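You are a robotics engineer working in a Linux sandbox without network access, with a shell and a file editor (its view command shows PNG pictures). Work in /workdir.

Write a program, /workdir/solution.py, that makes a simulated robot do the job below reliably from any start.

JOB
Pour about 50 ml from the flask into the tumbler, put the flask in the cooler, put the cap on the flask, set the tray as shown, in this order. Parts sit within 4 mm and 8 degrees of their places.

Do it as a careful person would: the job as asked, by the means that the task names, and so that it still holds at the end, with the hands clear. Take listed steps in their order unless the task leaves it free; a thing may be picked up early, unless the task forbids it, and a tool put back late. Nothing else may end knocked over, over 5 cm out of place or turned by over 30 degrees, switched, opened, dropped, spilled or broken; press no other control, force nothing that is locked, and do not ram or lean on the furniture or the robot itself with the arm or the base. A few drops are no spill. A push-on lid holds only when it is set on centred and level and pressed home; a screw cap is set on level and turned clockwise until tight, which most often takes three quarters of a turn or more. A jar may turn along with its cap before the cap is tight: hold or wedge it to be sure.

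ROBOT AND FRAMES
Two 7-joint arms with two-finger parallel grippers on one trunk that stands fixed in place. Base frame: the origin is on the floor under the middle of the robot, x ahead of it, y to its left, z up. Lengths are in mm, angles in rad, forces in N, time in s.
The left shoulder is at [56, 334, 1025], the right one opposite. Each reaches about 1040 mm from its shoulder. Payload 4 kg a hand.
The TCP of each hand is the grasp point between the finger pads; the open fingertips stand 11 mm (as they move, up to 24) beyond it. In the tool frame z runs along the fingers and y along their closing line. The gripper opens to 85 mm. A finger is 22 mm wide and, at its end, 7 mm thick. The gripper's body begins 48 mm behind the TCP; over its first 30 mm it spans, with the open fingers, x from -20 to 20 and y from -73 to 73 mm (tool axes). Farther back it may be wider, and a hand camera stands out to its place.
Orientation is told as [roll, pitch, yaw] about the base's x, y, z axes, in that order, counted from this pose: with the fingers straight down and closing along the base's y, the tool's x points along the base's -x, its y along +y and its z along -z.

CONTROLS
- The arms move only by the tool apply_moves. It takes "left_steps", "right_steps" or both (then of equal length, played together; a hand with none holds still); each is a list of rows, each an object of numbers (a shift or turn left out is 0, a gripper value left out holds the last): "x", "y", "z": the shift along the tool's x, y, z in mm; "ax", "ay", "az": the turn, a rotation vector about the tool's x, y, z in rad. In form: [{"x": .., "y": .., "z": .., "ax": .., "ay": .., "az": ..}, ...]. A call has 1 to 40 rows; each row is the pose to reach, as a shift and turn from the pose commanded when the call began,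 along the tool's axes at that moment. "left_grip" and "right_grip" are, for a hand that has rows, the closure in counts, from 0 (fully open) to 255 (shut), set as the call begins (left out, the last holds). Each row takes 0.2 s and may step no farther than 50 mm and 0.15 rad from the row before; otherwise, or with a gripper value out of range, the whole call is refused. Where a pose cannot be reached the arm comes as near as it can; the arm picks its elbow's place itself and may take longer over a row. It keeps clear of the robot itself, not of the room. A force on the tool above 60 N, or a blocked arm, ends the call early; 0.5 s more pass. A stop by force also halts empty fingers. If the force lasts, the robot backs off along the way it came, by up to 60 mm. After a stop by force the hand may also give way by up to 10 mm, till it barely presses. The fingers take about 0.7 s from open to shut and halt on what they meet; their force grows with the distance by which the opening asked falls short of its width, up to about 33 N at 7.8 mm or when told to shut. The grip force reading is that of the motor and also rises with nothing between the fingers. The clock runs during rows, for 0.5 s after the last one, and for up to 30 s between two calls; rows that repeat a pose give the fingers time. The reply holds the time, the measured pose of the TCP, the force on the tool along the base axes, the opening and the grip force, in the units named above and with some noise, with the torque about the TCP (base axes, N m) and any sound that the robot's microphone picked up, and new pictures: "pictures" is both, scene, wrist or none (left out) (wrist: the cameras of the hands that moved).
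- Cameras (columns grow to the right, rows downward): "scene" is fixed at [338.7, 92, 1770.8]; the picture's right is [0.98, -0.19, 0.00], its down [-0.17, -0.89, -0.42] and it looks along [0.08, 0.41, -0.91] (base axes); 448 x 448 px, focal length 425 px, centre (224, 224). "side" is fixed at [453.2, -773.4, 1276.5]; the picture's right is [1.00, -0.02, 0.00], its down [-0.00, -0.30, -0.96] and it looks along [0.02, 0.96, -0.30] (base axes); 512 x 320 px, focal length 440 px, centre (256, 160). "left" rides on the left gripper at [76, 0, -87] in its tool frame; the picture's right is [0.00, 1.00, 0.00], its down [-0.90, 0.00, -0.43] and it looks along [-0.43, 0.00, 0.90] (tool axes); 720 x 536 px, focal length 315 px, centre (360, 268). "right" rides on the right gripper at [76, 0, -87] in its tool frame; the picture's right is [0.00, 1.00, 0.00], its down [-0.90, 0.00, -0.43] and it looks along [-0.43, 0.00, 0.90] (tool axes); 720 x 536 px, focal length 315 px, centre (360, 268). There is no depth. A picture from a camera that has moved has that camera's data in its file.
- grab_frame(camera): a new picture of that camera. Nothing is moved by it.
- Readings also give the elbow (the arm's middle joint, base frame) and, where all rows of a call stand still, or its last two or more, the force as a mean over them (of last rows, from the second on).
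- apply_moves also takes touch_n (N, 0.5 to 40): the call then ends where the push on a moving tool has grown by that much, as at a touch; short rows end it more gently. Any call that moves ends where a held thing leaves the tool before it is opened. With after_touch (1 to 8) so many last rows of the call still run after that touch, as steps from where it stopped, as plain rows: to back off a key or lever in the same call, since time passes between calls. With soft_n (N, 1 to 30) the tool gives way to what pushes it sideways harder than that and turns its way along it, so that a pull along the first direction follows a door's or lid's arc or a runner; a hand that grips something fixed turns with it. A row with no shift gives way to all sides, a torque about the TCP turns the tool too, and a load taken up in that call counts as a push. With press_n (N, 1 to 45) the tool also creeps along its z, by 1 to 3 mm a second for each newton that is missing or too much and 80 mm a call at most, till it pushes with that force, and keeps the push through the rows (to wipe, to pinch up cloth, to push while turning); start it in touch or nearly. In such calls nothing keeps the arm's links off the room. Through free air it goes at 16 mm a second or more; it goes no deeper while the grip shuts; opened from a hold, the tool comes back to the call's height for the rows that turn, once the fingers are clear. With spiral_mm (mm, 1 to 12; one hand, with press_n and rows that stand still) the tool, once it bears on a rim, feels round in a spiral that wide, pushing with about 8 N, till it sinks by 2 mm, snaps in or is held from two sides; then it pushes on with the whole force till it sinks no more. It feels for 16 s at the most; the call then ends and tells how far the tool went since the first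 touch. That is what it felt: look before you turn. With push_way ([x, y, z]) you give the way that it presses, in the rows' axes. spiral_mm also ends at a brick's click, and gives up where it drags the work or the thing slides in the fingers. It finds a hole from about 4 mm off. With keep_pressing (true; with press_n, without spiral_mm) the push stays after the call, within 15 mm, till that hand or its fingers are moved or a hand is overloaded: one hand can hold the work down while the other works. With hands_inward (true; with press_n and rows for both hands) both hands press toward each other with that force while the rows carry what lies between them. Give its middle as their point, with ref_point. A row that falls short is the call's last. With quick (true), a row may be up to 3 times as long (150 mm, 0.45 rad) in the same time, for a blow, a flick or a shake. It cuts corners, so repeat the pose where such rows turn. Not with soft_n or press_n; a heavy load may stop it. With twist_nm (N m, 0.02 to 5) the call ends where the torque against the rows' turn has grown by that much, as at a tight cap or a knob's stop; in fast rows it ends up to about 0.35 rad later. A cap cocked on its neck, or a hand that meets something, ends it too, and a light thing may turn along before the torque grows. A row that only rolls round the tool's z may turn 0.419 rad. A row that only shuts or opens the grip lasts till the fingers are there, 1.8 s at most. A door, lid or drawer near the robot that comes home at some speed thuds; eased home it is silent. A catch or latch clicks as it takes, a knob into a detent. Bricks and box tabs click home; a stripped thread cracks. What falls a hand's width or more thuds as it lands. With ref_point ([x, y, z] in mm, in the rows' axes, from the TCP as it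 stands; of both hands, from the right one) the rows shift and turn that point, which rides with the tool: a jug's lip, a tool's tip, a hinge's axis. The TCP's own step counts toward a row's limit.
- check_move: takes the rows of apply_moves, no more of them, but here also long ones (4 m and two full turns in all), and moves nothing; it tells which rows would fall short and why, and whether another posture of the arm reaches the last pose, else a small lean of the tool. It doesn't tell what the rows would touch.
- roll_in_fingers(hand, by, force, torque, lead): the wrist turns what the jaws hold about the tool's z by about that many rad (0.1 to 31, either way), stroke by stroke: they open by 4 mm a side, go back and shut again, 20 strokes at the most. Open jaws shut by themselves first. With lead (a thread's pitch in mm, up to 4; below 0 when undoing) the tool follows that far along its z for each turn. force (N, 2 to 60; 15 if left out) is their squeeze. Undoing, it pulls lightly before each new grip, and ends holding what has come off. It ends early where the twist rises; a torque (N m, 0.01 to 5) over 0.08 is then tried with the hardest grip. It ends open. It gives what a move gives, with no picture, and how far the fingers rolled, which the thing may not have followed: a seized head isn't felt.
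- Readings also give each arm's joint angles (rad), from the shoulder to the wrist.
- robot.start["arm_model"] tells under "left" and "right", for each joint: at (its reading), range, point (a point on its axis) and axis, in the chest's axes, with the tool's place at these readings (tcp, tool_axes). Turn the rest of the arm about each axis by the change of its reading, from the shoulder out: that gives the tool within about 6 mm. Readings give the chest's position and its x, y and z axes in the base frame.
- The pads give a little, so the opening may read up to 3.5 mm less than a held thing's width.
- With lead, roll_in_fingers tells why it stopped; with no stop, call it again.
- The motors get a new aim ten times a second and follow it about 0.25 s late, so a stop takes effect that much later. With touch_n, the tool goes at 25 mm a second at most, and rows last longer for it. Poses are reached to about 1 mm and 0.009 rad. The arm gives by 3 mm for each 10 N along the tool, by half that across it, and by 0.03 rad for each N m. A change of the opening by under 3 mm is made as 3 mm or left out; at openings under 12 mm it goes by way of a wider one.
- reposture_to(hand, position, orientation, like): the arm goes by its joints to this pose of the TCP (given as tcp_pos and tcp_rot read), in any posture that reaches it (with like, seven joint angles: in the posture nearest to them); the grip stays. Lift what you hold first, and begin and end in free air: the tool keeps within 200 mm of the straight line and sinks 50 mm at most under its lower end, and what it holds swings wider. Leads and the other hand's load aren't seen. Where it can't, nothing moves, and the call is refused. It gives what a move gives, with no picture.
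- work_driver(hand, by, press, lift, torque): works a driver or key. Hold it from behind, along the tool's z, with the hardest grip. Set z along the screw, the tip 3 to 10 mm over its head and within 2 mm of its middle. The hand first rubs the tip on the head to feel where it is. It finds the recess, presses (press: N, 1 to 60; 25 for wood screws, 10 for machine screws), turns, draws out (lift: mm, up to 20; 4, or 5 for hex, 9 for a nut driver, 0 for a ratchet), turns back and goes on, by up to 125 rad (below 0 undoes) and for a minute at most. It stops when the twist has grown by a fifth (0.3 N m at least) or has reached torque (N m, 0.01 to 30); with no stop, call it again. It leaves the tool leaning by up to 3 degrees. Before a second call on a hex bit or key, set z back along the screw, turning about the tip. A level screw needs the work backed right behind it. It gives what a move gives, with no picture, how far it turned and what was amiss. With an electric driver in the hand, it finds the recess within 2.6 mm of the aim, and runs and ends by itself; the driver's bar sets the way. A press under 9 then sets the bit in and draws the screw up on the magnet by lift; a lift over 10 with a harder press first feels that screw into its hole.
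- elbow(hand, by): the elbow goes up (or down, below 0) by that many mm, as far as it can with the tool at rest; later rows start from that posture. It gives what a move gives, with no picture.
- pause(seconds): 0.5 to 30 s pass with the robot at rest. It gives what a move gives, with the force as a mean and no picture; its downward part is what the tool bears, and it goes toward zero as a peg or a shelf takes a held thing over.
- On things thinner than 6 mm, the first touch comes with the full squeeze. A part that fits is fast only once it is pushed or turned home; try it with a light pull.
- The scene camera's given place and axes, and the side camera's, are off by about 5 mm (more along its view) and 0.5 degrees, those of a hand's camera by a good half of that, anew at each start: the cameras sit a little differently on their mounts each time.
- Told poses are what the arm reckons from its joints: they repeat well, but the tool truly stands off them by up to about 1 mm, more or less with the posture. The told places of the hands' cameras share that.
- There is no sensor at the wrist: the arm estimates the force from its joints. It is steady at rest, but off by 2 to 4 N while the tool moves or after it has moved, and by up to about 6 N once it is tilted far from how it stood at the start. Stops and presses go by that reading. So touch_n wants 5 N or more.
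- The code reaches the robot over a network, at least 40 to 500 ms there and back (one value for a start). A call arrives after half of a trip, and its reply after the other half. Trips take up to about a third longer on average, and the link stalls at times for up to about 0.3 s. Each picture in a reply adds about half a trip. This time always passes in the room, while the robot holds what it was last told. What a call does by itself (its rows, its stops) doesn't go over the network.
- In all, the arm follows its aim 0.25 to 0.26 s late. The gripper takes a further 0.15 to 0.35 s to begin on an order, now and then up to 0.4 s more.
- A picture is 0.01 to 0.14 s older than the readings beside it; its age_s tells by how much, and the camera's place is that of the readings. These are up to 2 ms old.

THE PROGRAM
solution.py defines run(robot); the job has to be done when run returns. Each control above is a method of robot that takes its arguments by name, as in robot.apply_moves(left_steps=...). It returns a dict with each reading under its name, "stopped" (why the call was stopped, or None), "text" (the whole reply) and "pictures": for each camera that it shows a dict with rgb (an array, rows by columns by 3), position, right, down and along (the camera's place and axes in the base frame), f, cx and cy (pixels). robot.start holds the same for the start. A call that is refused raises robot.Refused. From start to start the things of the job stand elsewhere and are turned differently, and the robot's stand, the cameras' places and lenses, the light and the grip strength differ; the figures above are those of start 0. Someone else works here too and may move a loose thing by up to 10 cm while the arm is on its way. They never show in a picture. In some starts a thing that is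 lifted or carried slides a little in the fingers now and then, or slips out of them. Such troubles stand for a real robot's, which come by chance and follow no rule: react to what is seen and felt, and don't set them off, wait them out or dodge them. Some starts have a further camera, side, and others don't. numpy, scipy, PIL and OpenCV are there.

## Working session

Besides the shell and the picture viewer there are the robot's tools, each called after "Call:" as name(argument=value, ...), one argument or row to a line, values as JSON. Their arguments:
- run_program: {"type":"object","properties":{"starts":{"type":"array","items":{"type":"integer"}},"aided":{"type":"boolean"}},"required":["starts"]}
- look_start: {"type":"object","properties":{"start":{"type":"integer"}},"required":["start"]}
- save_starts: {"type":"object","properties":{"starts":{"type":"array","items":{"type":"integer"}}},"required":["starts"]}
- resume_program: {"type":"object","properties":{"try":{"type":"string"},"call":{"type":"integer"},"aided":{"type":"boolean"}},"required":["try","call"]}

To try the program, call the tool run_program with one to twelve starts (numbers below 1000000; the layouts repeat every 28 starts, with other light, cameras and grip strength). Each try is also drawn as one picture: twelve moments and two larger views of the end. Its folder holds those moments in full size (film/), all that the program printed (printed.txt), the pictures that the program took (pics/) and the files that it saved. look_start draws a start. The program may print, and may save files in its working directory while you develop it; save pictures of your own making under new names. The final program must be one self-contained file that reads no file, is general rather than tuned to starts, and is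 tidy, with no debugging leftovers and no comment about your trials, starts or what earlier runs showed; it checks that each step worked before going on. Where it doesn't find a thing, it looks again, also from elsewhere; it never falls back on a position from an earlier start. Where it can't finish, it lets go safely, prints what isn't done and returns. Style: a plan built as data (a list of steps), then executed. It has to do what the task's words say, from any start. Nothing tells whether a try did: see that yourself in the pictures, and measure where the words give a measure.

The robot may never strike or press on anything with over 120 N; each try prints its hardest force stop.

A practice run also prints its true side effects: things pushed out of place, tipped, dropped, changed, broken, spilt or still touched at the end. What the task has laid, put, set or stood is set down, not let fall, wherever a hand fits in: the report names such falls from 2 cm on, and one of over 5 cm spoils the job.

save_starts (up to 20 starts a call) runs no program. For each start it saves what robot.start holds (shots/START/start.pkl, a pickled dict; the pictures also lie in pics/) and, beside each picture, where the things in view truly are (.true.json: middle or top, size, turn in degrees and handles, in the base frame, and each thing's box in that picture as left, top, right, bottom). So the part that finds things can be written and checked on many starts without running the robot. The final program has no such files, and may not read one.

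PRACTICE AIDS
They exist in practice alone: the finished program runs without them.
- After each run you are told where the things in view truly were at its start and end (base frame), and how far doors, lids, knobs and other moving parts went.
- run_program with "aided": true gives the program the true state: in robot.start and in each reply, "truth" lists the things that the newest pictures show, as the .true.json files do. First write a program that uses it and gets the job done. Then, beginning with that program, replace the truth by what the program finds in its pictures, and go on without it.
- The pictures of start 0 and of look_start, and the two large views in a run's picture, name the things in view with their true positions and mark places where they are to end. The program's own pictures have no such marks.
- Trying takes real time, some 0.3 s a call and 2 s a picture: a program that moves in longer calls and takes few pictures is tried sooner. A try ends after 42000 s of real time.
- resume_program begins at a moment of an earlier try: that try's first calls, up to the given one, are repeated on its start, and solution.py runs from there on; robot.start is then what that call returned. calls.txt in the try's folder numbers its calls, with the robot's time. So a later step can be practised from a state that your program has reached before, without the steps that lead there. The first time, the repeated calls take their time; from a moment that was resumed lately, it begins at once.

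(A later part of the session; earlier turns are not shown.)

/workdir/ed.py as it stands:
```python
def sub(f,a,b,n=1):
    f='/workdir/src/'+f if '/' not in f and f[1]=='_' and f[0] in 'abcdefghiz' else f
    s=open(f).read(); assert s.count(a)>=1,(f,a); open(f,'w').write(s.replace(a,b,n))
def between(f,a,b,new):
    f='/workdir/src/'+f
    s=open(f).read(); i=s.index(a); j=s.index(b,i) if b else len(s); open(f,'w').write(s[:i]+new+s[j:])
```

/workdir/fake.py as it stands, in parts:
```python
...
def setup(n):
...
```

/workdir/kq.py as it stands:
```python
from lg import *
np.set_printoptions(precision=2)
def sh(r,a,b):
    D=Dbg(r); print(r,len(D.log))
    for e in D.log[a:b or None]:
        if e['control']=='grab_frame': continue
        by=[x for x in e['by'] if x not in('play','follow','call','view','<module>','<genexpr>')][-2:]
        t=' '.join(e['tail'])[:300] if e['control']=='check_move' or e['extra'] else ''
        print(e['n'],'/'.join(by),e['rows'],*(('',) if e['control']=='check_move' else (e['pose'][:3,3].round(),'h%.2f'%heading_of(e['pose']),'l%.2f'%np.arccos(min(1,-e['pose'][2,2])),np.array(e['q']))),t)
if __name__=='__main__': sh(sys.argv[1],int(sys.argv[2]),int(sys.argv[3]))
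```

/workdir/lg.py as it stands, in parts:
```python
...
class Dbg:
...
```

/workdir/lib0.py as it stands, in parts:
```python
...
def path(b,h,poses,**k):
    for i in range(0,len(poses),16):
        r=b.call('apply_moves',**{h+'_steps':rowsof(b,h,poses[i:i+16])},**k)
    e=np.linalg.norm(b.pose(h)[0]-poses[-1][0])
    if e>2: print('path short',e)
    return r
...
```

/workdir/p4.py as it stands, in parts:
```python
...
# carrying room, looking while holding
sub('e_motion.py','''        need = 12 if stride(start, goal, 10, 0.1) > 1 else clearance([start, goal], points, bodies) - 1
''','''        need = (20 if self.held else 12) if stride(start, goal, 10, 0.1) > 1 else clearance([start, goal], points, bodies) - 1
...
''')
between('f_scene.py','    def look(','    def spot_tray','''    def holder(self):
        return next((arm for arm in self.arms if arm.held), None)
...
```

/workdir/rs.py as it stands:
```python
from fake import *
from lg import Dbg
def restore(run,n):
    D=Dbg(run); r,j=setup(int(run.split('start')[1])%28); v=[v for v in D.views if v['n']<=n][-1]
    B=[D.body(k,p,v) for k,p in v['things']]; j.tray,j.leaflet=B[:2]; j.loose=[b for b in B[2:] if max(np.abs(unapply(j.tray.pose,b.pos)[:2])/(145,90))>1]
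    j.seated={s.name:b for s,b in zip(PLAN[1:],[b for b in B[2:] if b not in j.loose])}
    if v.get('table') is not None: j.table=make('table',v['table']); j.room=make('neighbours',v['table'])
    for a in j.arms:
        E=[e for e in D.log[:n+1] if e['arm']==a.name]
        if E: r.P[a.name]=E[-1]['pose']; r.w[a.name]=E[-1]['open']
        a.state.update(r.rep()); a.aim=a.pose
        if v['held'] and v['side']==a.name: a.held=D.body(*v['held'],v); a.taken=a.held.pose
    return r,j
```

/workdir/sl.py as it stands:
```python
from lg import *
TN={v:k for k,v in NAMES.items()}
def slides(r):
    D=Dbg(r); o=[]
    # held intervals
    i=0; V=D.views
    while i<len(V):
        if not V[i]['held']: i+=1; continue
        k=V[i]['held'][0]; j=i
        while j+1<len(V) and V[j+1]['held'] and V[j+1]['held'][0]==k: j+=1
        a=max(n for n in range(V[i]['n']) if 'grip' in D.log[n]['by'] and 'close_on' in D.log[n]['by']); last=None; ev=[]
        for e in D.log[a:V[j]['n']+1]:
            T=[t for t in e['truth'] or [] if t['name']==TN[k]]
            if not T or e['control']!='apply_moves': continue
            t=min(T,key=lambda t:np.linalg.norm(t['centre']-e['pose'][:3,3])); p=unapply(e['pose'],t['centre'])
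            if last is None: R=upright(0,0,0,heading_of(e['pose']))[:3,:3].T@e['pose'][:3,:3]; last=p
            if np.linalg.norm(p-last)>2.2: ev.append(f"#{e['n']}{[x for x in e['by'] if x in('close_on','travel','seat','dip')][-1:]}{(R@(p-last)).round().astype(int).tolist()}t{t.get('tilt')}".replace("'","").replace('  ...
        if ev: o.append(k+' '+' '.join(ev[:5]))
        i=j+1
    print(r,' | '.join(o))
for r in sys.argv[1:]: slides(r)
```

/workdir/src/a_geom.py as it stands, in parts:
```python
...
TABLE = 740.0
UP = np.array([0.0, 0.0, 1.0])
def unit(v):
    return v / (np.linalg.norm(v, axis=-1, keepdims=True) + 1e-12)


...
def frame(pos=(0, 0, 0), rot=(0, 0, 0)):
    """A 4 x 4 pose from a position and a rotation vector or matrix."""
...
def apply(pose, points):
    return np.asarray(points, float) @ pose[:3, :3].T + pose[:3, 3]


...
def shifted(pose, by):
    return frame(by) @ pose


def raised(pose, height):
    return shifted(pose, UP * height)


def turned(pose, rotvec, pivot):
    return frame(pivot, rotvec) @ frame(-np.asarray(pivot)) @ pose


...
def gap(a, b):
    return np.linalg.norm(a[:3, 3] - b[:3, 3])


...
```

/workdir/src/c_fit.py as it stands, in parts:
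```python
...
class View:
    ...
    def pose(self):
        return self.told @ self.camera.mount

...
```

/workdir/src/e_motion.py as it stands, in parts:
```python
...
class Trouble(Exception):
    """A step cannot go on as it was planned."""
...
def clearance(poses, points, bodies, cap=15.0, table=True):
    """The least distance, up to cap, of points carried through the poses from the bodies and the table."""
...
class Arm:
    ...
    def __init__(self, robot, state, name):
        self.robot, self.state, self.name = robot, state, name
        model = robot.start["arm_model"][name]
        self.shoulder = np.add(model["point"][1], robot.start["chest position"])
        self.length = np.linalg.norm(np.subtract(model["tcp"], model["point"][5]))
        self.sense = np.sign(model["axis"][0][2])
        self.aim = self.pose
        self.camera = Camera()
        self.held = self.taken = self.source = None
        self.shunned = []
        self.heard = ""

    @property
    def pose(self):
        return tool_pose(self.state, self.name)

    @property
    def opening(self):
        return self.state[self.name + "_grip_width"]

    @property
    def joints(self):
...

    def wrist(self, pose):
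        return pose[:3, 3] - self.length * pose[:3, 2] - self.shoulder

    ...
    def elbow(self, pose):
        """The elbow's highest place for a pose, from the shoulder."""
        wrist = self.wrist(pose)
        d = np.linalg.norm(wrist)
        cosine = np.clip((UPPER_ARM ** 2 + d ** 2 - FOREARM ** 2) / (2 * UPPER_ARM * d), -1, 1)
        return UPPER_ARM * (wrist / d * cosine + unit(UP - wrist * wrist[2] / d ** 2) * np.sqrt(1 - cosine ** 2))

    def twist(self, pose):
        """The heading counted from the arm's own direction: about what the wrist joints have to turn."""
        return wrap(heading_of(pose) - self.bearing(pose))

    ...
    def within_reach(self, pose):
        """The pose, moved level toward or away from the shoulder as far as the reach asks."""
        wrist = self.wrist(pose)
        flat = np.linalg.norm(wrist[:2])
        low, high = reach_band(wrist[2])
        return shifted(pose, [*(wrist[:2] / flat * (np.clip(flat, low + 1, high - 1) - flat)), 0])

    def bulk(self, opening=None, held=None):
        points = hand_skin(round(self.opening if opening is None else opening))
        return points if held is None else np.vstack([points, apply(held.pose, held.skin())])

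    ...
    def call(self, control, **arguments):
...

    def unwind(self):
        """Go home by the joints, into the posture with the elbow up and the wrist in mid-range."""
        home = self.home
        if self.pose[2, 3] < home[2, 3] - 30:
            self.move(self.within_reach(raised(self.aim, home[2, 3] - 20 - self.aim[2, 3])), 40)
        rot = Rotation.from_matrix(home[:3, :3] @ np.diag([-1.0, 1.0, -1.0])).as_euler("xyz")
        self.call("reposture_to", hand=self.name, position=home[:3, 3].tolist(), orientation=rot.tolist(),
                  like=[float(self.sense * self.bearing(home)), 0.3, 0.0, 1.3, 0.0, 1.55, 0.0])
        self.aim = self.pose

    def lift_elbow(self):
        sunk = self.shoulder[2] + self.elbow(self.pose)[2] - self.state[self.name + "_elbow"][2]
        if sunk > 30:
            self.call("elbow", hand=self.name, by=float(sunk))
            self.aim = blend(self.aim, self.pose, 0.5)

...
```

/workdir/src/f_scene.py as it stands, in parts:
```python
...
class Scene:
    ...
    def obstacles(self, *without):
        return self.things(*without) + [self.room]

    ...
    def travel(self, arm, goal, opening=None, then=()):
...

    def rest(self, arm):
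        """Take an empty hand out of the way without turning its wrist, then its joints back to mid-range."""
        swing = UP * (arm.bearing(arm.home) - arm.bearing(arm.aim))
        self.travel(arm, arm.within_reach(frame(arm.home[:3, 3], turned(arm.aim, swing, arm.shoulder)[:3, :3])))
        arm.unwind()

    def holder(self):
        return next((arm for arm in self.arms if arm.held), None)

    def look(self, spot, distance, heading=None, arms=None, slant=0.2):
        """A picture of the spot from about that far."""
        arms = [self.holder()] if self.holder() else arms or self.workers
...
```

```bash
cd /workdir && python3 kq.py 013_start60 38 60 | cut -c1-420; python3 kq.py 013_start69 40 56 | cut -c1-420; python3 kq.py 013_start52 22 42 | cut -c1-420
```

```text
013_start60 78
39 travel/lift_elbow 0 [ 490. -475.  901.] h0.77 l0.75 [-0.99  0.57 -0.25  1.96 -0.9   0.84  2.25] 
40 travel/can_follow 34  every row is in reach
41 go/travel 23 [ 501. -273.  870.] h-1.02 l1.00 [ 1.41  1.06  1.07  2.01 -2.91 -0.55  1.29] 
43 travel/lift_elbow 0 [ 501. -274.  871.] h-1.02 l1.00 [ 0.87  0.77  0.18  1.98 -2.05 -1.01  0.5 ] 
44 travel/can_follow 24  every row is in reach
45 rest/travel 20 [ 460. -544. 1135.] h-2.27 l1.00 [ 0.22  0.69  0.51  1.1  -2.55 -1.87  1.19] 
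46 travel/can_follow 7  right hand would fall short: row 5, 6, 7 (row 5: joint 5, 6 at its end (1 is at the shoulder); short by 2.0 mm and 0.105 rad; no clear posture reaches the last pose from here; it does with the tool turned by [-0.122, -0.052, 0.227] rad about the base axes)
47 travel/can_follow 39  right hand would fall short: row 7, 8, 9, 10, 11, 12, 13, 14, 15, 16, 17, 18, 19, 20, 21, 22, 23, 24, 25, 26, 27, 28, 29, 30, 31, 32, 33, 34, 35, 36, 37, 38, 39 (row 7: joint 5, 6 at its end (1 is at the shoulder); short by 25.0 mm and 0.017 rad; no clear posture reaches the last pose from here; it 
48 travel/can_follow 7  right hand would fall short: row 5, 6, 7 (row 5: joint 5, 6 at its end (1 is at the shoulder); short by 2.0 mm and 0.105 rad; no clear posture reaches the last pose from here; it does with the tool turned by [-0.122, -0.052, 0.227] rad about the base axes)
49 travel/can_follow 39  right hand would fall short: row 7, 8, 9, 10, 11, 12, 13, 14, 15, 16, 17, 18, 19, 20, 21, 22, 23, 24, 25, 26, 27, 28, 29, 30, 31, 32, 33, 34, 35, 36, 37, 38, 39 (row 7: joint 5, 6 at its end (1 is at the shoulder); short by 25.0 mm and 0.017 rad; no clear posture reaches the last pose from here; it 
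50 travel/can_follow 37  right hand would fall short: row 19, 20, 21, 22, 23, 24, 25, 26, 27, 28, 29, 30, 31, 32, 33, 34, 35, 36, 37 (row 19: joint 3, 6, 7 at its end (1 is at the shoulder); short by 0.0 mm and 0.209 rad; no clear posture reaches the last pose from here; it does with the tool turned by [-0.122, -0.052, 0.22
51 travel/can_follow 32  right hand would fall short: row 18, 20, 21, 22, 23, 24, 25, 26, 27, 28, 29, 30, 31, 32 (row 18: joint 6 at its end (1 is at the shoulder); short by 34.0 mm and 3.979 rad; no clear posture reaches the last pose from here; it does with the tool turned by [-0.122, -0.052, 0.227] rad about the base axe
52 travel/can_follow 37  right hand would fall short: row 19, 20, 21, 22, 23, 24, 25, 26, 27, 28, 29, 30, 31, 32, 33, 34, 35, 36, 37 (row 19: joint 3, 6, 7 at its end (1 is at the shoulder); short by 0.0 mm and 0.209 rad; no clear posture reaches the last pose from here; it does with the tool turned by [-0.122, -0.052, 0.22
53 travel/can_follow 32  right hand would fall short: row 18, 20, 21, 22, 23, 24, 25, 26, 27, 28, 29, 30, 31, 32 (row 18: joint 6 at its end (1 is at the shoulder); short by 34.0 mm and 3.979 rad; no clear posture reaches the last pose from here; it does with the tool turned by [-0.122, -0.052, 0.227] rad about the base axe
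54 travel/can_follow 7  right hand would fall short: row 5, 6, 7 (row 5: joint 5, 6 at its end (1 is at the shoulder); short by 2.0 mm and 0.105 rad; no clear posture reaches the last pose from here; it does with the tool turned by [-0.122, -0.052, 0.227] rad about the base axes)
55 travel/can_follow 39  right hand would fall short: row 7, 8, 9, 10, 11, 12, 13, 14, 15, 16, 17, 18, 19, 20, 21, 22, 23, 24, 25, 26, 27, 28, 29, 30, 31, 32, 33, 34, 35, 36, 37, 38, 39 (row 7: joint 5, 6 at its end (1 is at the shoulder); short by 25.0 mm and 0.017 rad; no clear posture reaches the last pose from here; it 
56 travel/can_follow 7  right hand would fall short: row 5, 6, 7 (row 5: joint 5, 6 at its end (1 is at the shoulder); short by 2.0 mm and 0.105 rad; no clear posture reaches the last pose from here; it does with the tool turned by [-0.122, -0.052, 0.227] rad about the base axes)
57 travel/can_follow 39  right hand would fall short: row 7, 8, 9, 10, 11, 12, 13, 14, 15, 16, 17, 18, 19, 20, 21, 22, 23, 24, 25, 26, 27, 28, 29, 30, 31, 32, 33, 34, 35, 36, 37, 38, 39 (row 7: joint 5, 6 at its end (1 is at the shoulder); short by 25.0 mm and 0.017 rad; no clear posture reaches the last pose from here; it 
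58 travel/can_follow 37  right hand would fall short: row 19, 20, 21, 22, 23, 24, 25, 26, 27, 28, 29, 30, 31, 32, 33, 34, 35, 36, 37 (row 19: joint 3, 6, 7 at its end (1 is at the shoulder); short by 0.0 mm and 0.209 rad; no clear posture reaches the last pose from here; it does with the tool turned by [-0.122, -0.052, 0.22
59 travel/can_follow 32  right hand would fall short: row 18, 20, 21, 22, 23, 24, 25, 26, 27, 28, 29, 30, 31, 32 (row 18: joint 6 at its end (1 is at the shoulder); short by 34.0 mm and 3.979 rad; no clear posture reaches the last pose from here; it does with the tool turned by [-0.122, -0.052, 0.227] rad about the base axe
013_start69 77
40 go/travel 24 [ 464. -170.  871.] h-0.77 l1.00 [ 0.48  0.95 -0.78  1.99 -1.72 -1.66  0.25] 
42 travel/lift_elbow 0 [ 464. -170.  871.] h-0.77 l1.00 [ 0.83  0.78 -0.24  2.01 -1.89 -1.26  0.35] 
43 travel/can_follow 28  every row is in reach
44 rest/travel 22 [ 450. -550. 1135.] h-2.27 l1.00 [ 0.04  0.64  0.17  1.13 -2.4  -1.94  1.06] 
45 travel/can_follow 7  right hand would fall short: row 5, 6, 7 (row 5: joint 5, 6 at its end (1 is at the shoulder); short by 1.0 mm and 0.07 rad; no clear posture reaches the last pose from here; it does with the tool turned by [-0.122, -0.052, 0.227] rad about the base axes)
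46 travel/can_follow 30  right hand would fall short: row 6, 7, 8, 9, 10, 11, 12, 13, 14, 15, 16, 17, 18, 19, 20, 21, 22, 23, 24, 25, 26, 27, 28, 29, 30 (row 6: joint 5, 6 at its end (1 is at the shoulder); short by 25.0 mm and 0.017 rad; no clear posture reaches the last pose from here; it does with the tool turned by [-0.
47 travel/can_follow 7  right hand would fall short: row 5, 6, 7 (row 5: joint 5, 6 at its end (1 is at the shoulder); short by 1.0 mm and 0.07 rad; no clear posture reaches the last pose from here; it does with the tool turned by [-0.122, -0.052, 0.227] rad about the base axes)
48 travel/can_follow 30  right hand would fall short: row 6, 7, 8, 9, 10, 11, 12, 13, 14, 15, 16, 17, 18, 19, 20, 21, 22, 23, 24, 25, 26, 27, 28, 29, 30 (row 6: joint 5, 6 at its end (1 is at the shoulder); short by 25.0 mm and 0.017 rad; no clear posture reaches the last pose from here; it does with the tool turned by [-0.
49 travel/can_follow 37  right hand would fall short: row 18, 19, 20, 21, 22, 23, 24, 25, 26, 27, 28, 29, 30, 31, 32, 33, 34, 35, 36, 37 (row 18: joint 3, 6, 7 at its end (1 is at the shoulder); short by 5.0 mm and 0.07 rad; no clear posture reaches the last pose from here; it does with the tool turned by [-0.122, -0.052, 0
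50 travel/can_follow 34  right hand would fall short: row 18, 21, 22, 23, 24, 25, 26, 27, 28, 29, 30, 31, 32, 33, 34 (row 18: joint 6 at its end (1 is at the shoulder); short by 25.0 mm and 4.398 rad; no clear posture reaches the last pose from here; it does with the tool turned by [-0.122, -0.052, 0.227] rad about the base
51 travel/can_follow 37  right hand would fall short: row 18, 19, 20, 21, 22, 23, 24, 25, 26, 27, 28, 29, 30, 31, 32, 33, 34, 35, 36, 37 (row 18: joint 3, 6, 7 at its end (1 is at the shoulder); short by 5.0 mm and 0.07 rad; no clear posture reaches the last pose from here; it does with the tool turned by [-0.122, -0.052, 0
52 travel/can_follow 34  right hand would fall short: row 18, 21, 22, 23, 24, 25, 26, 27, 28, 29, 30, 31, 32, 33, 34 (row 18: joint 6 at its end (1 is at the shoulder); short by 25.0 mm and 4.398 rad; no clear posture reaches the last pose from here; it does with the tool turned by [-0.122, -0.052, 0.227] rad about the base
53 travel/can_follow 7  right hand would fall short: row 5, 6, 7 (row 5: joint 5, 6 at its end (1 is at the shoulder); short by 1.0 mm and 0.07 rad; no clear posture reaches the last pose from here; it does with the tool turned by [-0.122, -0.052, 0.227] rad about the base axes)
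54 travel/can_follow 30  right hand would fall short: row 6, 7, 8, 9, 10, 11, 12, 13, 14, 15, 16, 17, 18, 19, 20, 21, 22, 23, 24, 25, 26, 27, 28, 29, 30 (row 6: joint 5, 6 at its end (1 is at the shoulder); short by 25.0 mm and 0.017 rad; no clear posture reaches the last pose from here; it does with the tool turned by [-0.
55 travel/can_follow 7  right hand would fall short: row 5, 6, 7 (row 5: joint 5, 6 at its end (1 is at the shoulder); short by 1.0 mm and 0.07 rad; no clear posture reaches the last pose from here; it does with the tool turned by [-0.122, -0.052, 0.227] rad about the base axes)
013_start52 64
22 go/travel 13 [ 702. -289.  997.] h0.08 l0.25 [ 0.06  0.66  0.    1.1  -0.01  1.13  0.02] 
24 travel/can_follow 27  every row is in reach
25 go/travel 16 [ 217. -666.  972.] h-0.23 l0.00 [-0.88  0.23  0.32  1.85 -0.09  1.07  1.  ] 
27 travel/can_follow 16  every row is in reach
28 go/travel 7 [  63. -611.  930.] h-0.06 l0.50 [-2.19  0.24 -0.14  2.17 -0.5   1.01  2.31] 
30 travel/can_follow 31  every row is in reach
31 go/travel 32 [ 227. -500.  870.] h-2.15 l1.01 [ 0.78  0.89  0.9   2.33 -2.85 -0.76  0.82] 
33 travel/lift_elbow 0 [ 227. -500.  870.] h-2.15 l1.00 [ 0.41  0.71  0.34  2.32 -2.48 -0.95  0.3 ] 
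34 travel/can_follow 39  right hand would fall short: row 35, 36, 37, 38, 39 (row 35: joint 6 at its end (1 is at the shoulder); short by 6.0 mm and 0.017 rad; no clear posture reaches the last pose from here; it does with the tool turned by [-0.14, -0.052, 0.227] rad about the base axes)
35 travel/can_follow 27  right hand would fall short: row 20, 21, 22, 23, 24, 25, 26, 27 (row 20: joint 5, 6 at its end (1 is at the shoulder); short by 23.0 mm and 0.052 rad; no clear posture reaches the last pose from here; it does with the tool turned by [-0.14, -0.052, 0.227] rad about the base axes)
36 travel/can_follow 39  right hand would fall short: row 35, 36, 37, 38, 39 (row 35: joint 6 at its end (1 is at the shoulder); short by 6.0 mm and 0.017 rad; no clear posture reaches the last pose from here; it does with the tool turned by [-0.14, -0.052, 0.227] rad about the base axes)
37 travel/can_follow 27  right hand would fall short: row 20, 21, 22, 23, 24, 25, 26, 27 (row 20: joint 5, 6 at its end (1 is at the shoulder); short by 23.0 mm and 0.052 rad; no clear posture reaches the last pose from here; it does with the tool turned by [-0.14, -0.052, 0.227] rad about the base axes)
38 travel/can_follow 32  right hand would fall short: row 22, 23, 24, 25, 26, 27, 28, 29, 30, 31, 32 (row 22: joint 5, 6 at its end (1 is at the shoulder); short by 24.0 mm and 2.531 rad; no clear posture reaches the last pose from here; it does with the tool turned by [-0.14, -0.052, 0.227] rad about the base axes)
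39 travel/can_follow 32  right hand would fall short: row 22, 23, 24, 25, 26, 27, 28, 29, 30, 31, 32 (row 22: joint 5, 6 at its end (1 is at the shoulder); short by 24.0 mm and 2.531 rad; no clear posture reaches the last pose from here; it does with the tool turned by [-0.14, -0.052, 0.227] rad about the base axes)
40 travel/can_follow 39  right hand would fall short: row 36, 37, 38, 39 (row 36: joint 5, 6 at its end (1 is at the shoulder); short by 14.0 mm and 0.052 rad; no clear posture reaches the last pose from here; it does with the tool turned by [-0.14, -0.052, 0.227] rad about the base axes)
41 travel/can_follow 27  right hand would fall short: row 20, 21, 22, 23, 24, 25, 26, 27 (row 20: joint 5, 6 at its end (1 is at the shoulder); short by 23.0 mm and 0.052 rad; no clear posture reaches the last pose from here; it does with the tool turned by [-0.14, -0.052, 0.227] rad about the base axes)
```

```bash
cd /workdir && python3 sl.py $(ls runs | grep ^013_)
```

```text
013_start30 flask #68[dip][0,0,-3]t13 | lid #235[seat][0,1,-2]t0
013_start31 
013_start35 flask #66[seat][0,0,-3]t2
013_start37 
013_start52 
013_start60 
013_start63 
013_start66 
013_start69 
013_start71 
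013_start73 
013_start74 
```

```bash
cd /workdir && cat > wr.py <<'EOF'
from rs import *
import glob,os
np.set_printoptions(precision=2)
r,j=setup(0); A={a.name:a for a in j.arms}
m=r.start['arm_model']['right']; print({k:np.array(v).round(2).tolist() for k,v in m.items()})
def wj(a,pose):
    w=a.wrist(pose); f=unit(w-a.elbow(pose)); n=unit(np.cross(UP,w)); d=np.cross(n,f); z=pose[:3,2]
    ax=unit(np.cross(f,z))
    return np.array([np.arctan2(z@n,z@d),np.arccos(np.clip(f@z,-1,1)),np.arctan2(ax@pose[:3,0],-ax@pose[:3,1])])
if __name__=='__main__':
  rows=[]
  for run in sorted(glob.glob('runs/013_*')):
    for e in Dbg(os.path.basename(run)).log:
        if e['by'][-2:]==['travel','follow'] or 'travel' in e['by'] and e['control']=='apply_moves':
            a=A[e['arm']]; rows.append((*e['q'],*wj(a,e['pose']),a.twist(e['pose']),e['n'],int(run.split('start')[1])))
  R=np.array(rows); print(len(R)); print(R[::45])
  print(R[(R[:,5]<.5)|(np.abs(R[:,4])>1.8)|(np.abs(R[:,6])>2.7)])
EOF
python3 wr.py
```

```text
Traceback (most recent call last):
  File "/workdir/wr.py", line 5, in <module>
    m=r.start['arm_model']['right']; print({k:np.array(v).round(2).tolist() for k,v in m.items()})
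                                              ~~~~~~~~~~~~~~~~~^^^
numpy._core._exceptions._UFuncOutputCastingError: Cannot cast ufunc 'multiply' output from dtype('float64') to dtype('bool') with casting rule 'same_kind'
```

```bash
cd /workdir && sed -i 's/np.array(v).round(2).tolist()/np.array(v,float).round(2).tolist()/' wr.py && python3 wr.py
```

```text
{'at': [0.89, 0.44, 0.01, 1.16, -0.01, 1.55, 2.26], 'range': [[-3.05, 3.05], [-2.2, 2.2], [-3.05, 3.05], [0.03, 2.53], [-3.05, 3.05], [-2.04, 2.04], [-3.05, 3.05]], 'point': [[60.0, -330.0, -128.4], [64.2, -333.4, 0.0], [125.5, -267.6, 190.3], [177.0, -193.8, 380.5], [305.3, -29.4, 375.3], [372.8, 52.2, 372.6], [372.6, 52.3, 205.2]], 'axis': [[0.0, 0.0, 1.0], [-0.78, 0.63, 0.0], [-0.27, -0.33, -0.9], [-0.77, 0.64, -0.01], [-0.64, -0.77, 0.03], [-0.77, 0.64, 0.0], [0.0, -0.0, 1.0]], 'slides': [0.0, 0.0, 0.0, 0.0, 0.0, 0.0, 0.0], 'tcp': [372.5, 52.3, 63.1], 'tool_axes': [[-1.0, -0.0, 0.0], [-0.0, 1.0, 0.0], [-0.0, 0.0, -1.0]]}
531
[[ -0.17   0.26   0.29   1.84  -0.09   1.05  -1.09  -0.     1.05   1.2    1.2    4.    30.  ]
 [  0.7    0.81  -0.15   0.96   0.29   1.21  -0.83   0.17   1.21   0.76   0.72   5.    31.  ]
 [  0.28   0.84  -0.2    1.13   0.15   0.99   0.05  -0.03   1.    -0.15  -0.14 308.    31.  ]
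 [ -0.52   0.53  -0.22   1.46  -0.13   1.04   1.13   0.26   1.05   1.24   1.12 443.    31.  ]
 [  1.     0.87   0.72   1.82  -0.07  -0.18  -0.63  -2.08   0.5   -2.51  -0.56  64.    35.  ]
 [  0.54   0.55   0.84   2.25  -0.09  -0.02  -0.61  -1.68   0.43  -2.33  -0.75  60.    37.  ]
 [  0.37   0.62  -0.08   1.31   0.06   0.96  -0.04   0.     0.96  -0.    -0.01  25.    60.  ]
 [  0.06   1.    -0.33   1.03   0.15   1.     0.75   0.18   1.     0.93   0.84 262.    63.  ]
 [ -0.1    1.08  -0.07   0.86   0.05   1.     0.06   0.02   0.99   0.09   0.08 225.    66.  ]
 [  0.85   0.81   0.61   1.68  -0.91   0.06   0.34  -1.58   0.33  -1.93  -0.48  66.    71.  ]
 [ -0.63   0.53   0.16   1.79  -0.79   0.97   2.07   0.71   0.91   2.     1.53  58.    73.  ]
 [  1.17   1.09   1.12   1.99   0.38   0.06  -1.67  -1.68   0.9   -2.67  -1.18  42.    74.  ]]
[[  1.61   1.08   1.18   2.24  -0.66  -0.03  -0.7    1.68   0.96   2.87   1.3   45.    30.  ]
 [  0.51   0.46   0.67   1.53  -2.42  -1.44   1.28   0.92   1.64   2.04   1.9   49.    30.  ]
 [ -1.29   1.15  -1.15   2.17  -0.31   0.     1.74  -1.69   0.96  -2.87  -1.3   52.    30.  ]
 [ -0.23   0.73   0.84   1.98   1.88  -1.4   -0.52  -0.98   0.94  -2.38  -1.64  74.    30.  ]
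 [ -0.72   0.5    0.37   1.19   2.35  -1.91  -1.02  -0.66   1.81  -2.01  -2.05  87.    30.  ]
 [ -0.95   0.49   0.14   2.33  -0.23   0.34   0.24  -0.02   0.32  -0.     0.01 140.    30.  ]
 [ -0.69   0.5   -0.07   2.22   0.08   0.43   0.63  -0.     0.43  -0.69  -0.69 149.    30.  ]
 [ -1.53   0.81  -1.11   2.09   0.26   0.21   0.85   1.36   0.69   2.33   1.16  38.    31.  ]
 [  1.26   1.09   1.2    2.27  -3.08   0.02   1.7   -1.67   0.97  -2.92  -1.35  42.    31.  ]
 [  0.75   0.64   1.2    1.51  -2.72  -1.31   1.54  -0.91   1.66  -2.05  -1.92  46.    31.  ]
 [ -0.65   0.57  -0.43   2.21  -0.07  -0.5    0.32   2.87   0.53   3.01   0.17  49.    31.  ]
 [  0.56   0.51  -0.2    1.97  -2.12  -0.95   0.88  -0.94   0.88  -2.2   -1.5   57.    31.  ]
 [  0.23   0.61  -0.68   1.96  -1.94  -1.19   0.74  -0.94   0.88  -2.21  -1.51  63.    31.  ]
 [ -0.01   0.82  -0.6    1.93  -0.76  -0.7    0.84  -2.69   0.47  -2.89  -0.25  66.    31.  ]
 [ -0.62   0.27  -0.51   1.7   -2.04  -0.66   1.84  -0.92   0.55  -1.19  -0.54  78.    31.  ]
 [ -0.14   1.12  -0.49   0.98   0.16   0.47   0.47  -0.63   0.53  -0.93  -0.48 154.    31.  ]
 [  1.03   0.89   0.6    1.5    0.19   0.37  -1.05   1.04   0.6    1.67   0.85 163.    31.  ]
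 [ -0.06   0.7   -0.33   1.67   0.09   0.49   0.44   0.35   0.51   0.8    0.52 229.    31.  ]
 [ -0.38   0.79   0.36   2.01   1.4   -1.15  -0.49   1.69   0.91   2.71   1.2   37.    35.  ]
 [ -0.7    0.38   0.57   1.61   2.05  -1.72  -1.03   0.96   1.55   2.02   1.8   40.    35.  ]
 [  1.27   1.09   1.14   2.04   0.42   0.04  -1.73  -1.69   0.91  -2.71  -1.2   43.    35.  ]
 [ -1.4    0.56  -0.97   2.22   2.76  -0.13  -1.89   1.4    0.54   2.2    0.95  55.    35.  ]
 [ -0.3    0.38   0.5    2.26   1.68  -0.74  -0.89   1.42   0.54   2.23   0.95  61.    35.  ]
 [  1.     0.87   0.72   1.82  -0.07  -0.18  -0.63  -2.08   0.5   -2.51  -0.56  64.    35.  ]
 [  0.31   0.23   0.35   1.78  -2.08  -0.89   1.47  -1.13   0.98  -1.73  -1.12  77.    35.  ]
 [  0.66   1.05   1.09   2.06  -2.92  -0.53   1.28  -1.16   1.11  -2.77  -1.79  29.    37.  ]
 [  0.11   0.67   0.33   1.09  -2.47  -1.92   1.11  -0.8    2.01  -2.15  -2.26  33.    37.  ]
 [ -0.95   0.33  -0.03   2.23  -0.3   -0.06   0.3   -3.05   0.06  -3.05  -0.    36.    37.  ]
 [  0.54   0.55   0.84   2.25  -0.09  -0.02  -0.61  -1.68   0.43  -2.33  -0.75  60.    37.  ]
 [  0.17   0.52   0.62   2.34  -0.7    0.46  -0.29  -0.     0.34  -1.04  -1.04  72.    37.  ]
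 [  0.74   0.96   1.08   2.28   0.52  -0.75  -1.17  -2.75   0.71  -3.05  -0.33 153.    37.  ]
 [  0.79   0.46   1.39   1.74  -0.2    0.46  -0.33  -0.93   0.66  -1.29  -0.69 166.    37.  ]
 [  0.42   0.47   0.52   1.92   0.28   0.46  -1.03  -0.74   0.57  -1.47  -0.87 269.    37.  ]
 [  0.78   0.89   0.9    2.33  -2.85  -0.76   0.82  -0.77   1.09  -3.04  -2.32  31.    52.  ]
 [  1.41   1.06   1.07   2.01  -2.91  -0.55   1.29  -1.16   1.12  -2.71  -1.77  41.    60.  ]
 [  0.22   0.69   0.51   1.1   -2.55  -1.87   1.19  -0.81   2.    -2.14  -2.25  45.    60.  ]
 [ -0.47   0.76   0.23   2.03   1.4   -1.06  -0.46   1.72   0.91   2.73   1.18  37.    63.  ]
 [ -0.78   0.35   0.42   1.64   2.08  -1.65  -1.06   0.97   1.53   2.02   1.79  40.    63.  ]
 [  1.26   1.1    1.13   2.03   0.35   0.06  -1.66  -1.67   0.92  -2.7   -1.21  43.    63.  ]
 [ -1.4    0.56  -0.97   2.23   2.75  -0.12  -1.89   1.42   0.54   2.22   0.94  55.    63.  ]
 [ -0.32   0.38   0.48   2.25   1.71  -0.73  -0.91   1.39   0.54   2.2    0.96  61.    63.  ]
 [  1.08   0.92   0.86   1.82   0.44  -0.2   -1.2   -2.09   0.5   -2.51  -0.55  64.    63.  ]
 [  0.07   0.22   0.09   1.71  -2.14  -0.92   1.58  -1.02   0.94  -1.58  -1.05  77.    63.  ]
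 [  0.48   0.9   -0.73   2.06  -1.83  -1.61   0.16  -1.09   1.13  -2.79  -1.88  41.    66.  ]
 [  0.06   0.72   0.26   0.99  -2.47  -2.02   1.09  -0.78   2.09  -2.15  -2.32  45.    66.  ]
 [  0.59   0.71   0.02   1.94   2.18   0.55  -2.65  -2.16   0.57  -2.64  -0.6   66.    66.  ]
 [  0.48   0.95  -0.78   1.99  -1.72  -1.66   0.25  -1.15   1.12  -2.73  -1.78  40.    69.  ]
 [  0.04   0.64   0.17   1.13  -2.4   -1.94   1.06  -0.8    1.99  -2.14  -2.24  44.    69.  ]
 [ -1.59   0.91  -1.33   2.24   1.01   0.27   0.13   1.4    0.71   2.46   1.23  37.    71.  ]
 [  1.4    1.06   1.06   1.98  -2.9   -0.56   1.28  -1.15   1.12  -2.7   -1.77  41.    71.  ]
 [  0.24   0.68   0.55   1.11  -2.57  -1.85   1.2   -0.81   2.    -2.13  -2.24  45.    71.  ]
 [ -0.51   0.43  -0.41   2.26  -0.1   -0.3    0.3    2.76   0.34   2.9    0.17  48.    71.  ]
 [  0.85   0.81   0.61   1.68  -0.91   0.06   0.34  -1.58   0.33  -1.93  -0.48  66.    71.  ]
 [  0.08   0.96  -0.87   2.12  -1.83  -1.72   0.05  -1.07   1.11  -2.85  -1.92  42.    73.  ]
 [  0.04   0.74   0.28   0.95  -2.48  -2.05   1.09  -0.78   2.12  -2.16  -2.35  46.    73.  ]
 [  0.94   0.63   1.21   2.34   0.62   0.02  -1.54  -1.57   0.66  -2.47  -1.06  49.    73.  ]
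 [  1.05   0.76   0.78   1.93  -0.84  -0.01   0.08  -1.69   0.49  -2.25  -0.72  67.    73.  ]
 [ -0.57   0.78   0.13   1.96   1.45  -0.99  -0.5    1.69   0.9    2.67   1.18  36.    74.  ]
 [ -0.86   0.33   0.34   1.65   2.1   -1.62  -1.08   0.97   1.52   2.01   1.78  39.    74.  ]
 [  1.17   1.09   1.12   1.99   0.38   0.06  -1.67  -1.68   0.9   -2.67  -1.18  42.    74.  ]
 [  0.18   0.67   0.17   1.84   2.24   0.33  -2.62  -2.15   0.42  -2.48  -0.45  46.    74.  ]
 [ -0.89   0.73  -0.51   1.61   2.7   -0.89  -1.31   0.8    1.05   2.11   1.62  54.    74.  ]
 [ -0.2    0.73   0.62   1.64   2.04  -1.33  -0.83   0.8    1.05   2.11   1.62  60.    74.  ]
 [ -0.2    0.72   0.61   1.64   2.05  -1.33  -0.84   0.8    1.05   2.1    1.61  66.    74.  ]
 [  0.98   0.9    0.87   1.88   0.52  -0.34  -1.18  -2.36   0.47  -2.68  -0.41  69.    74.  ]
 [  1.18   0.81   0.83   1.6   -0.1    0.44  -0.82  -0.99   0.66  -1.68  -0.93 307.    74.  ]]
```

```bash
cd /workdir && cat > p5.py <<'EOF'
from ed import *
sub('e_motion.py','''        model = robot.start["arm_model"][name]
        self.shoulder = np.add(model["point"][1], robot.start["chest position"])
        self.length = np.linalg.norm(np.subtract(model["tcp"], model["point"][5]))
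        self.sense = np.sign(model["axis"][0][2])
''','''        self.model = model = {key: np.array(value, float) for key, value in robot.start["arm_model"][name].items()}
        self.shoulder = model["point"][1] + robot.start["chest position"]
        self.length = np.linalg.norm(model["tcp"] - model["point"][5])
        self.home_joints = np.r_[0.5 * np.sign(self.shoulder[1] * model["axis"][0, 2]), 0.33, 0, 1.2, 0, 1.61, 0]
        self.home = self.pose_at(self.home_joints)
''')
between('e_motion.py','''    @property
    def home(self)''','    def wrist(','''    def pose_at(self, joints):
        pose = frame(self.model["tcp"], self.model["tool_axes"].T)
        for point, axis, change in reversed(list(zip(self.model["point"], self.model["axis"], joints - self.model["at"]))):
            pose = turned(pose, axis * change, point)
        return shifted(pose, self.shoulder - self.model["point"][1])

''')
between('e_motion.py','    def unwind(','    def lift_elbow','''    def way_home(self, step):
        """Postures that lead home, that far apart; a wound wrist is made straight and spun back on the way."""
        stops = [np.array(self.joints), self.home_joints]
        if self.wound:
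            straight = np.r_[self.home_joints[0], 0.1, 0, 2.0, stops[0][4], 0, stops[0][6]]
            stops[1:1] = straight, straight * (1, 1, 1, 1, 0, 0, 0)
        counts = [int(np.abs((b - a) * (1, 1.5, 1, 1, 0.5, 1, 0.3)).max() / step) + 1 for a, b in zip(stops, stops[1:])]
        return np.vstack([np.linspace(a, b, count + 1)[1:] for a, b, count in zip(stops, stops[1:], counts)])

    def go_home(self):
        for joints in self.way_home(0.9):
            pose = self.pose_at(joints)
            rot = Rotation.from_matrix(pose[:3, :3] @ np.diag([-1.0, 1.0, -1.0])).as_euler("xyz")
            self.call("reposture_to", hand=self.name, position=pose[:3, 3].tolist(), orientation=rot.tolist(),
                      like=joints.tolist())
            self.aim = self.pose

''')
between('f_scene.py','    def rest(','    def holder','''    def rest(self, arm):
        """Raise an empty hand till its way home is clear, and take it there."""
        for _ in range(6):
            poses = [arm.pose_at(joints) for joints in arm.way_home(0.05)]
            if arm.pose[2, 3] > TABLE + 200 and clearance(poses, arm.bulk(), self.obstacles(), 40) >= 40:
                return arm.go_home()
            higher = raised(arm.aim, max(60, TABLE + 210 - arm.aim[2, 3]))
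            self.travel(arm, arm.within_reach(shifted(higher, -unit(self.tray.pose[:3, 1]) * 30)))
        raise Trouble("there is no clear way home for the hand")

''')
sub('f_scene.py','''            arm.unwind()
''','''            arm.go_home()
''')
EOF
python3 p5.py; cat > uw.py <<'EOF'
from rs import *
import glob,os
np.set_printoptions(precision=2)
err=[]
for n in range(28):
    r,j=setup(n); o=[]
    for a in j.arms:
        a.state=dict(r.start); P=[a.pose_at(q) for q in a.way_home(.05)]
        o.append(f"{a.name[0]} z0 {a.pose[2,3]:.0f} wound {a.wound:d} n{len(a.way_home(.9))} low {min(apply(p,a.bulk())[:,2].min() for p in P):.0f} cl {clearance(P,a.bulk(),j.obstacles(),99):.0f}")
    print(n,*o,j.arms[0].home[:3,3] if n==0 else '')
for run in sorted(glob.glob('runs/013_*')):
    run=os.path.basename(run); D=Dbg(run); o=[]
    for e in D.log:
        if 'rest' in e['by'] and e['control']=='apply_moves':
            k=[x for x in D.log[:e['n']] if x['arm']==e['arm']][-1]
            r,j=restore(run,k['n']) if k['n']>D.views[0]['n'] and [v for v in D.views if v['n']<=k['n']][-1]['table'] is not None else (None,None)
            if not j: continue
            a=[a for a in j.arms if a.name==e['arm']][0]; a.state=dict(a.state); a.state[a.name+'_joint angles']=k['q']
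            err.append(gap(a.pose_at(np.array(k['q'])),k['pose']))
            P=[a.pose_at(q) for q in a.way_home(.05)]
            o.append(f"{'W' if a.wound else ''}z{k['pose'][2,3]:.0f}/{min(p[2,3] for p in P):.0f}:{clearance(P[3:],a.bulk(),j.obstacles(),99):.0f}")
    print(run,*o)
print(np.percentile(err,[50,100]))
EOF
python3 uw.py
```

```text
0 l z0 1116 wound 0 n1 low 1106 cl 99 r z0 1088 wound 0 n2 low 1079 cl 99 [ 456.37  545.1  1126.11]
1 l z0 1133 wound 0 n2 low 1115 cl 99 r z0 1150 wound 0 n1 low 1115 cl 99 
2 l z0 1123 wound 0 n1 low 1113 cl 99 r z0 1121 wound 0 n2 low 1111 cl 99 
3 l z0 1109 wound 0 n2 low 1099 cl 99 r z0 1150 wound 1 n6 low 1076 cl 99 
4 l z0 1187 wound 0 n2 low 1115 cl 99 r z0 1103 wound 0 n2 low 1062 cl 99 
5 l z0 1095 wound 0 n2 low 1085 cl 99 r z0 1170 wound 1 n6 low 1076 cl 99 
6 l z0 1058 wound 0 n1 low 1049 cl 99 r z0 1107 wound 0 n2 low 1060 cl 99 
7 l z0 1134 wound 0 n2 low 1115 cl 99 r z0 1143 wound 0 n2 low 1097 cl 99 
8 l z0 1155 wound 0 n2 low 1115 cl 99 r z0 1140 wound 0 n1 low 1115 cl 99 
9 l z0 1080 wound 0 n2 low 1073 cl 99 r z0 1084 wound 0 n2 low 1074 cl 99 
10 l z0 1105 wound 0 n1 low 1094 cl 99 r z0 1106 wound 1 n6 low 1077 cl 99 
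11 l z0 1087 wound 0 n2 low 1078 cl 99 r z0 1171 wound 1 n5 low 1076 cl 99 
12 l z0 1059 wound 0 n1 low 1051 cl 99 r z0 1105 wound 1 n6 low 1077 cl 99 
13 l z0 1138 wound 0 n1 low 1115 cl 99 r z0 1110 wound 0 n2 low 1076 cl 99 
14 l z0 1109 wound 0 n2 low 1099 cl 99 r z0 1188 wound 1 n5 low 1076 cl 99 
15 l z0 1084 wound 0 n1 low 1075 cl 99 r z0 1170 wound 1 n6 low 1076 cl 99 
16 l z0 1181 wound 1 n5 low 1076 cl 99 r z0 1109 wound 0 n2 low 1099 cl 99 
17 l z0 1174 wound 0 n2 low 1115 cl 99 r z0 1120 wound 1 n6 low 1077 cl 99 
18 l z0 1092 wound 0 n2 low 1082 cl 99 r z0 1159 wound 1 n6 low 1076 cl 99 
19 l z0 1060 wound 0 n2 low 1053 cl 99 r z0 1117 wound 0 n1 low 1107 cl 99 
20 l z0 1060 wound 0 n1 low 1051 cl 99 r z0 1091 wound 0 n2 low 1059 cl 99 
21 l z0 1127 wound 0 n1 low 1114 cl 99 r z0 1184 wound 1 n6 low 1076 cl 99 
22 l z0 1169 wound 0 n2 low 1115 cl 99 r z0 1189 wound 1 n6 low 1076 cl 99 
23 l z0 1184 wound 0 n2 low 1115 cl 99 r z0 1168 wound 0 n2 low 1113 cl 99 
24 l z0 1174 wound 0 n2 low 1115 cl 99 r z0 1080 wound 0 n2 low 1070 cl 99 
25 l z0 1083 wound 0 n2 low 1076 cl 99 r z0 1152 wound 1 n6 low 1077 cl 99 
26 l z0 1114 wound 0 n1 low 1102 cl 99 r z0 1162 wound 1 n7 low 1076 cl 99 
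27 l z0 1084 wound 0 n2 low 1076 cl 99 r z0 1128 wound 1 n6 low 1076 cl 99 
013_start30 Wz870/870:24 Wz926/926:20 z980/991:86
013_start31 Wz871/819:-2 Wz923/932:82 z932/945:99 z865/869:-8 z846/861:99 z967/979:88 z967/976:99 z967/979:92 z967/976:99 z947/957:56 z974/983:99 z946/956:99 z967/976:99 z947/957:57 z973/983:99 z947/958:99 z967/975:99 z946/956:56 z973/981:99 z947/957:99 z968/977:99 z947/956:53 z972/982:99 z945/955:99
013_start35 Wz870/876:25 Wz924/931:70 z930/943:99 z865/880:22 z846/860:99 z968/977:99
013_start37 Wz871/866:61 Wz863/873:44 z974/990:99
013_start52
013_start60 Wz871/869:18
013_start63 Wz870/877:27 Wz921/929:72 z933/946:99 z865/880:20 z846/861:99 z965/973:99
013_start66 Wz871/868:10 z938/949:88 z864/876:23 z846/862:99 z968/979:99
013_start69 Wz871/871:13
013_start71 Wz870/868:21 z934/946:99 z864/879:27 z846/858:96 z964/973:99
013_start73 Wz871/865:24 z935/948:99 z865/878:42 z895/905:18 z965/975:99
013_start74 Wz871/878:41 Wz922/929:65 z800/816:-7 z865/876:-7 z894/901:13 z965/974:99
[0.64 1.27]
```

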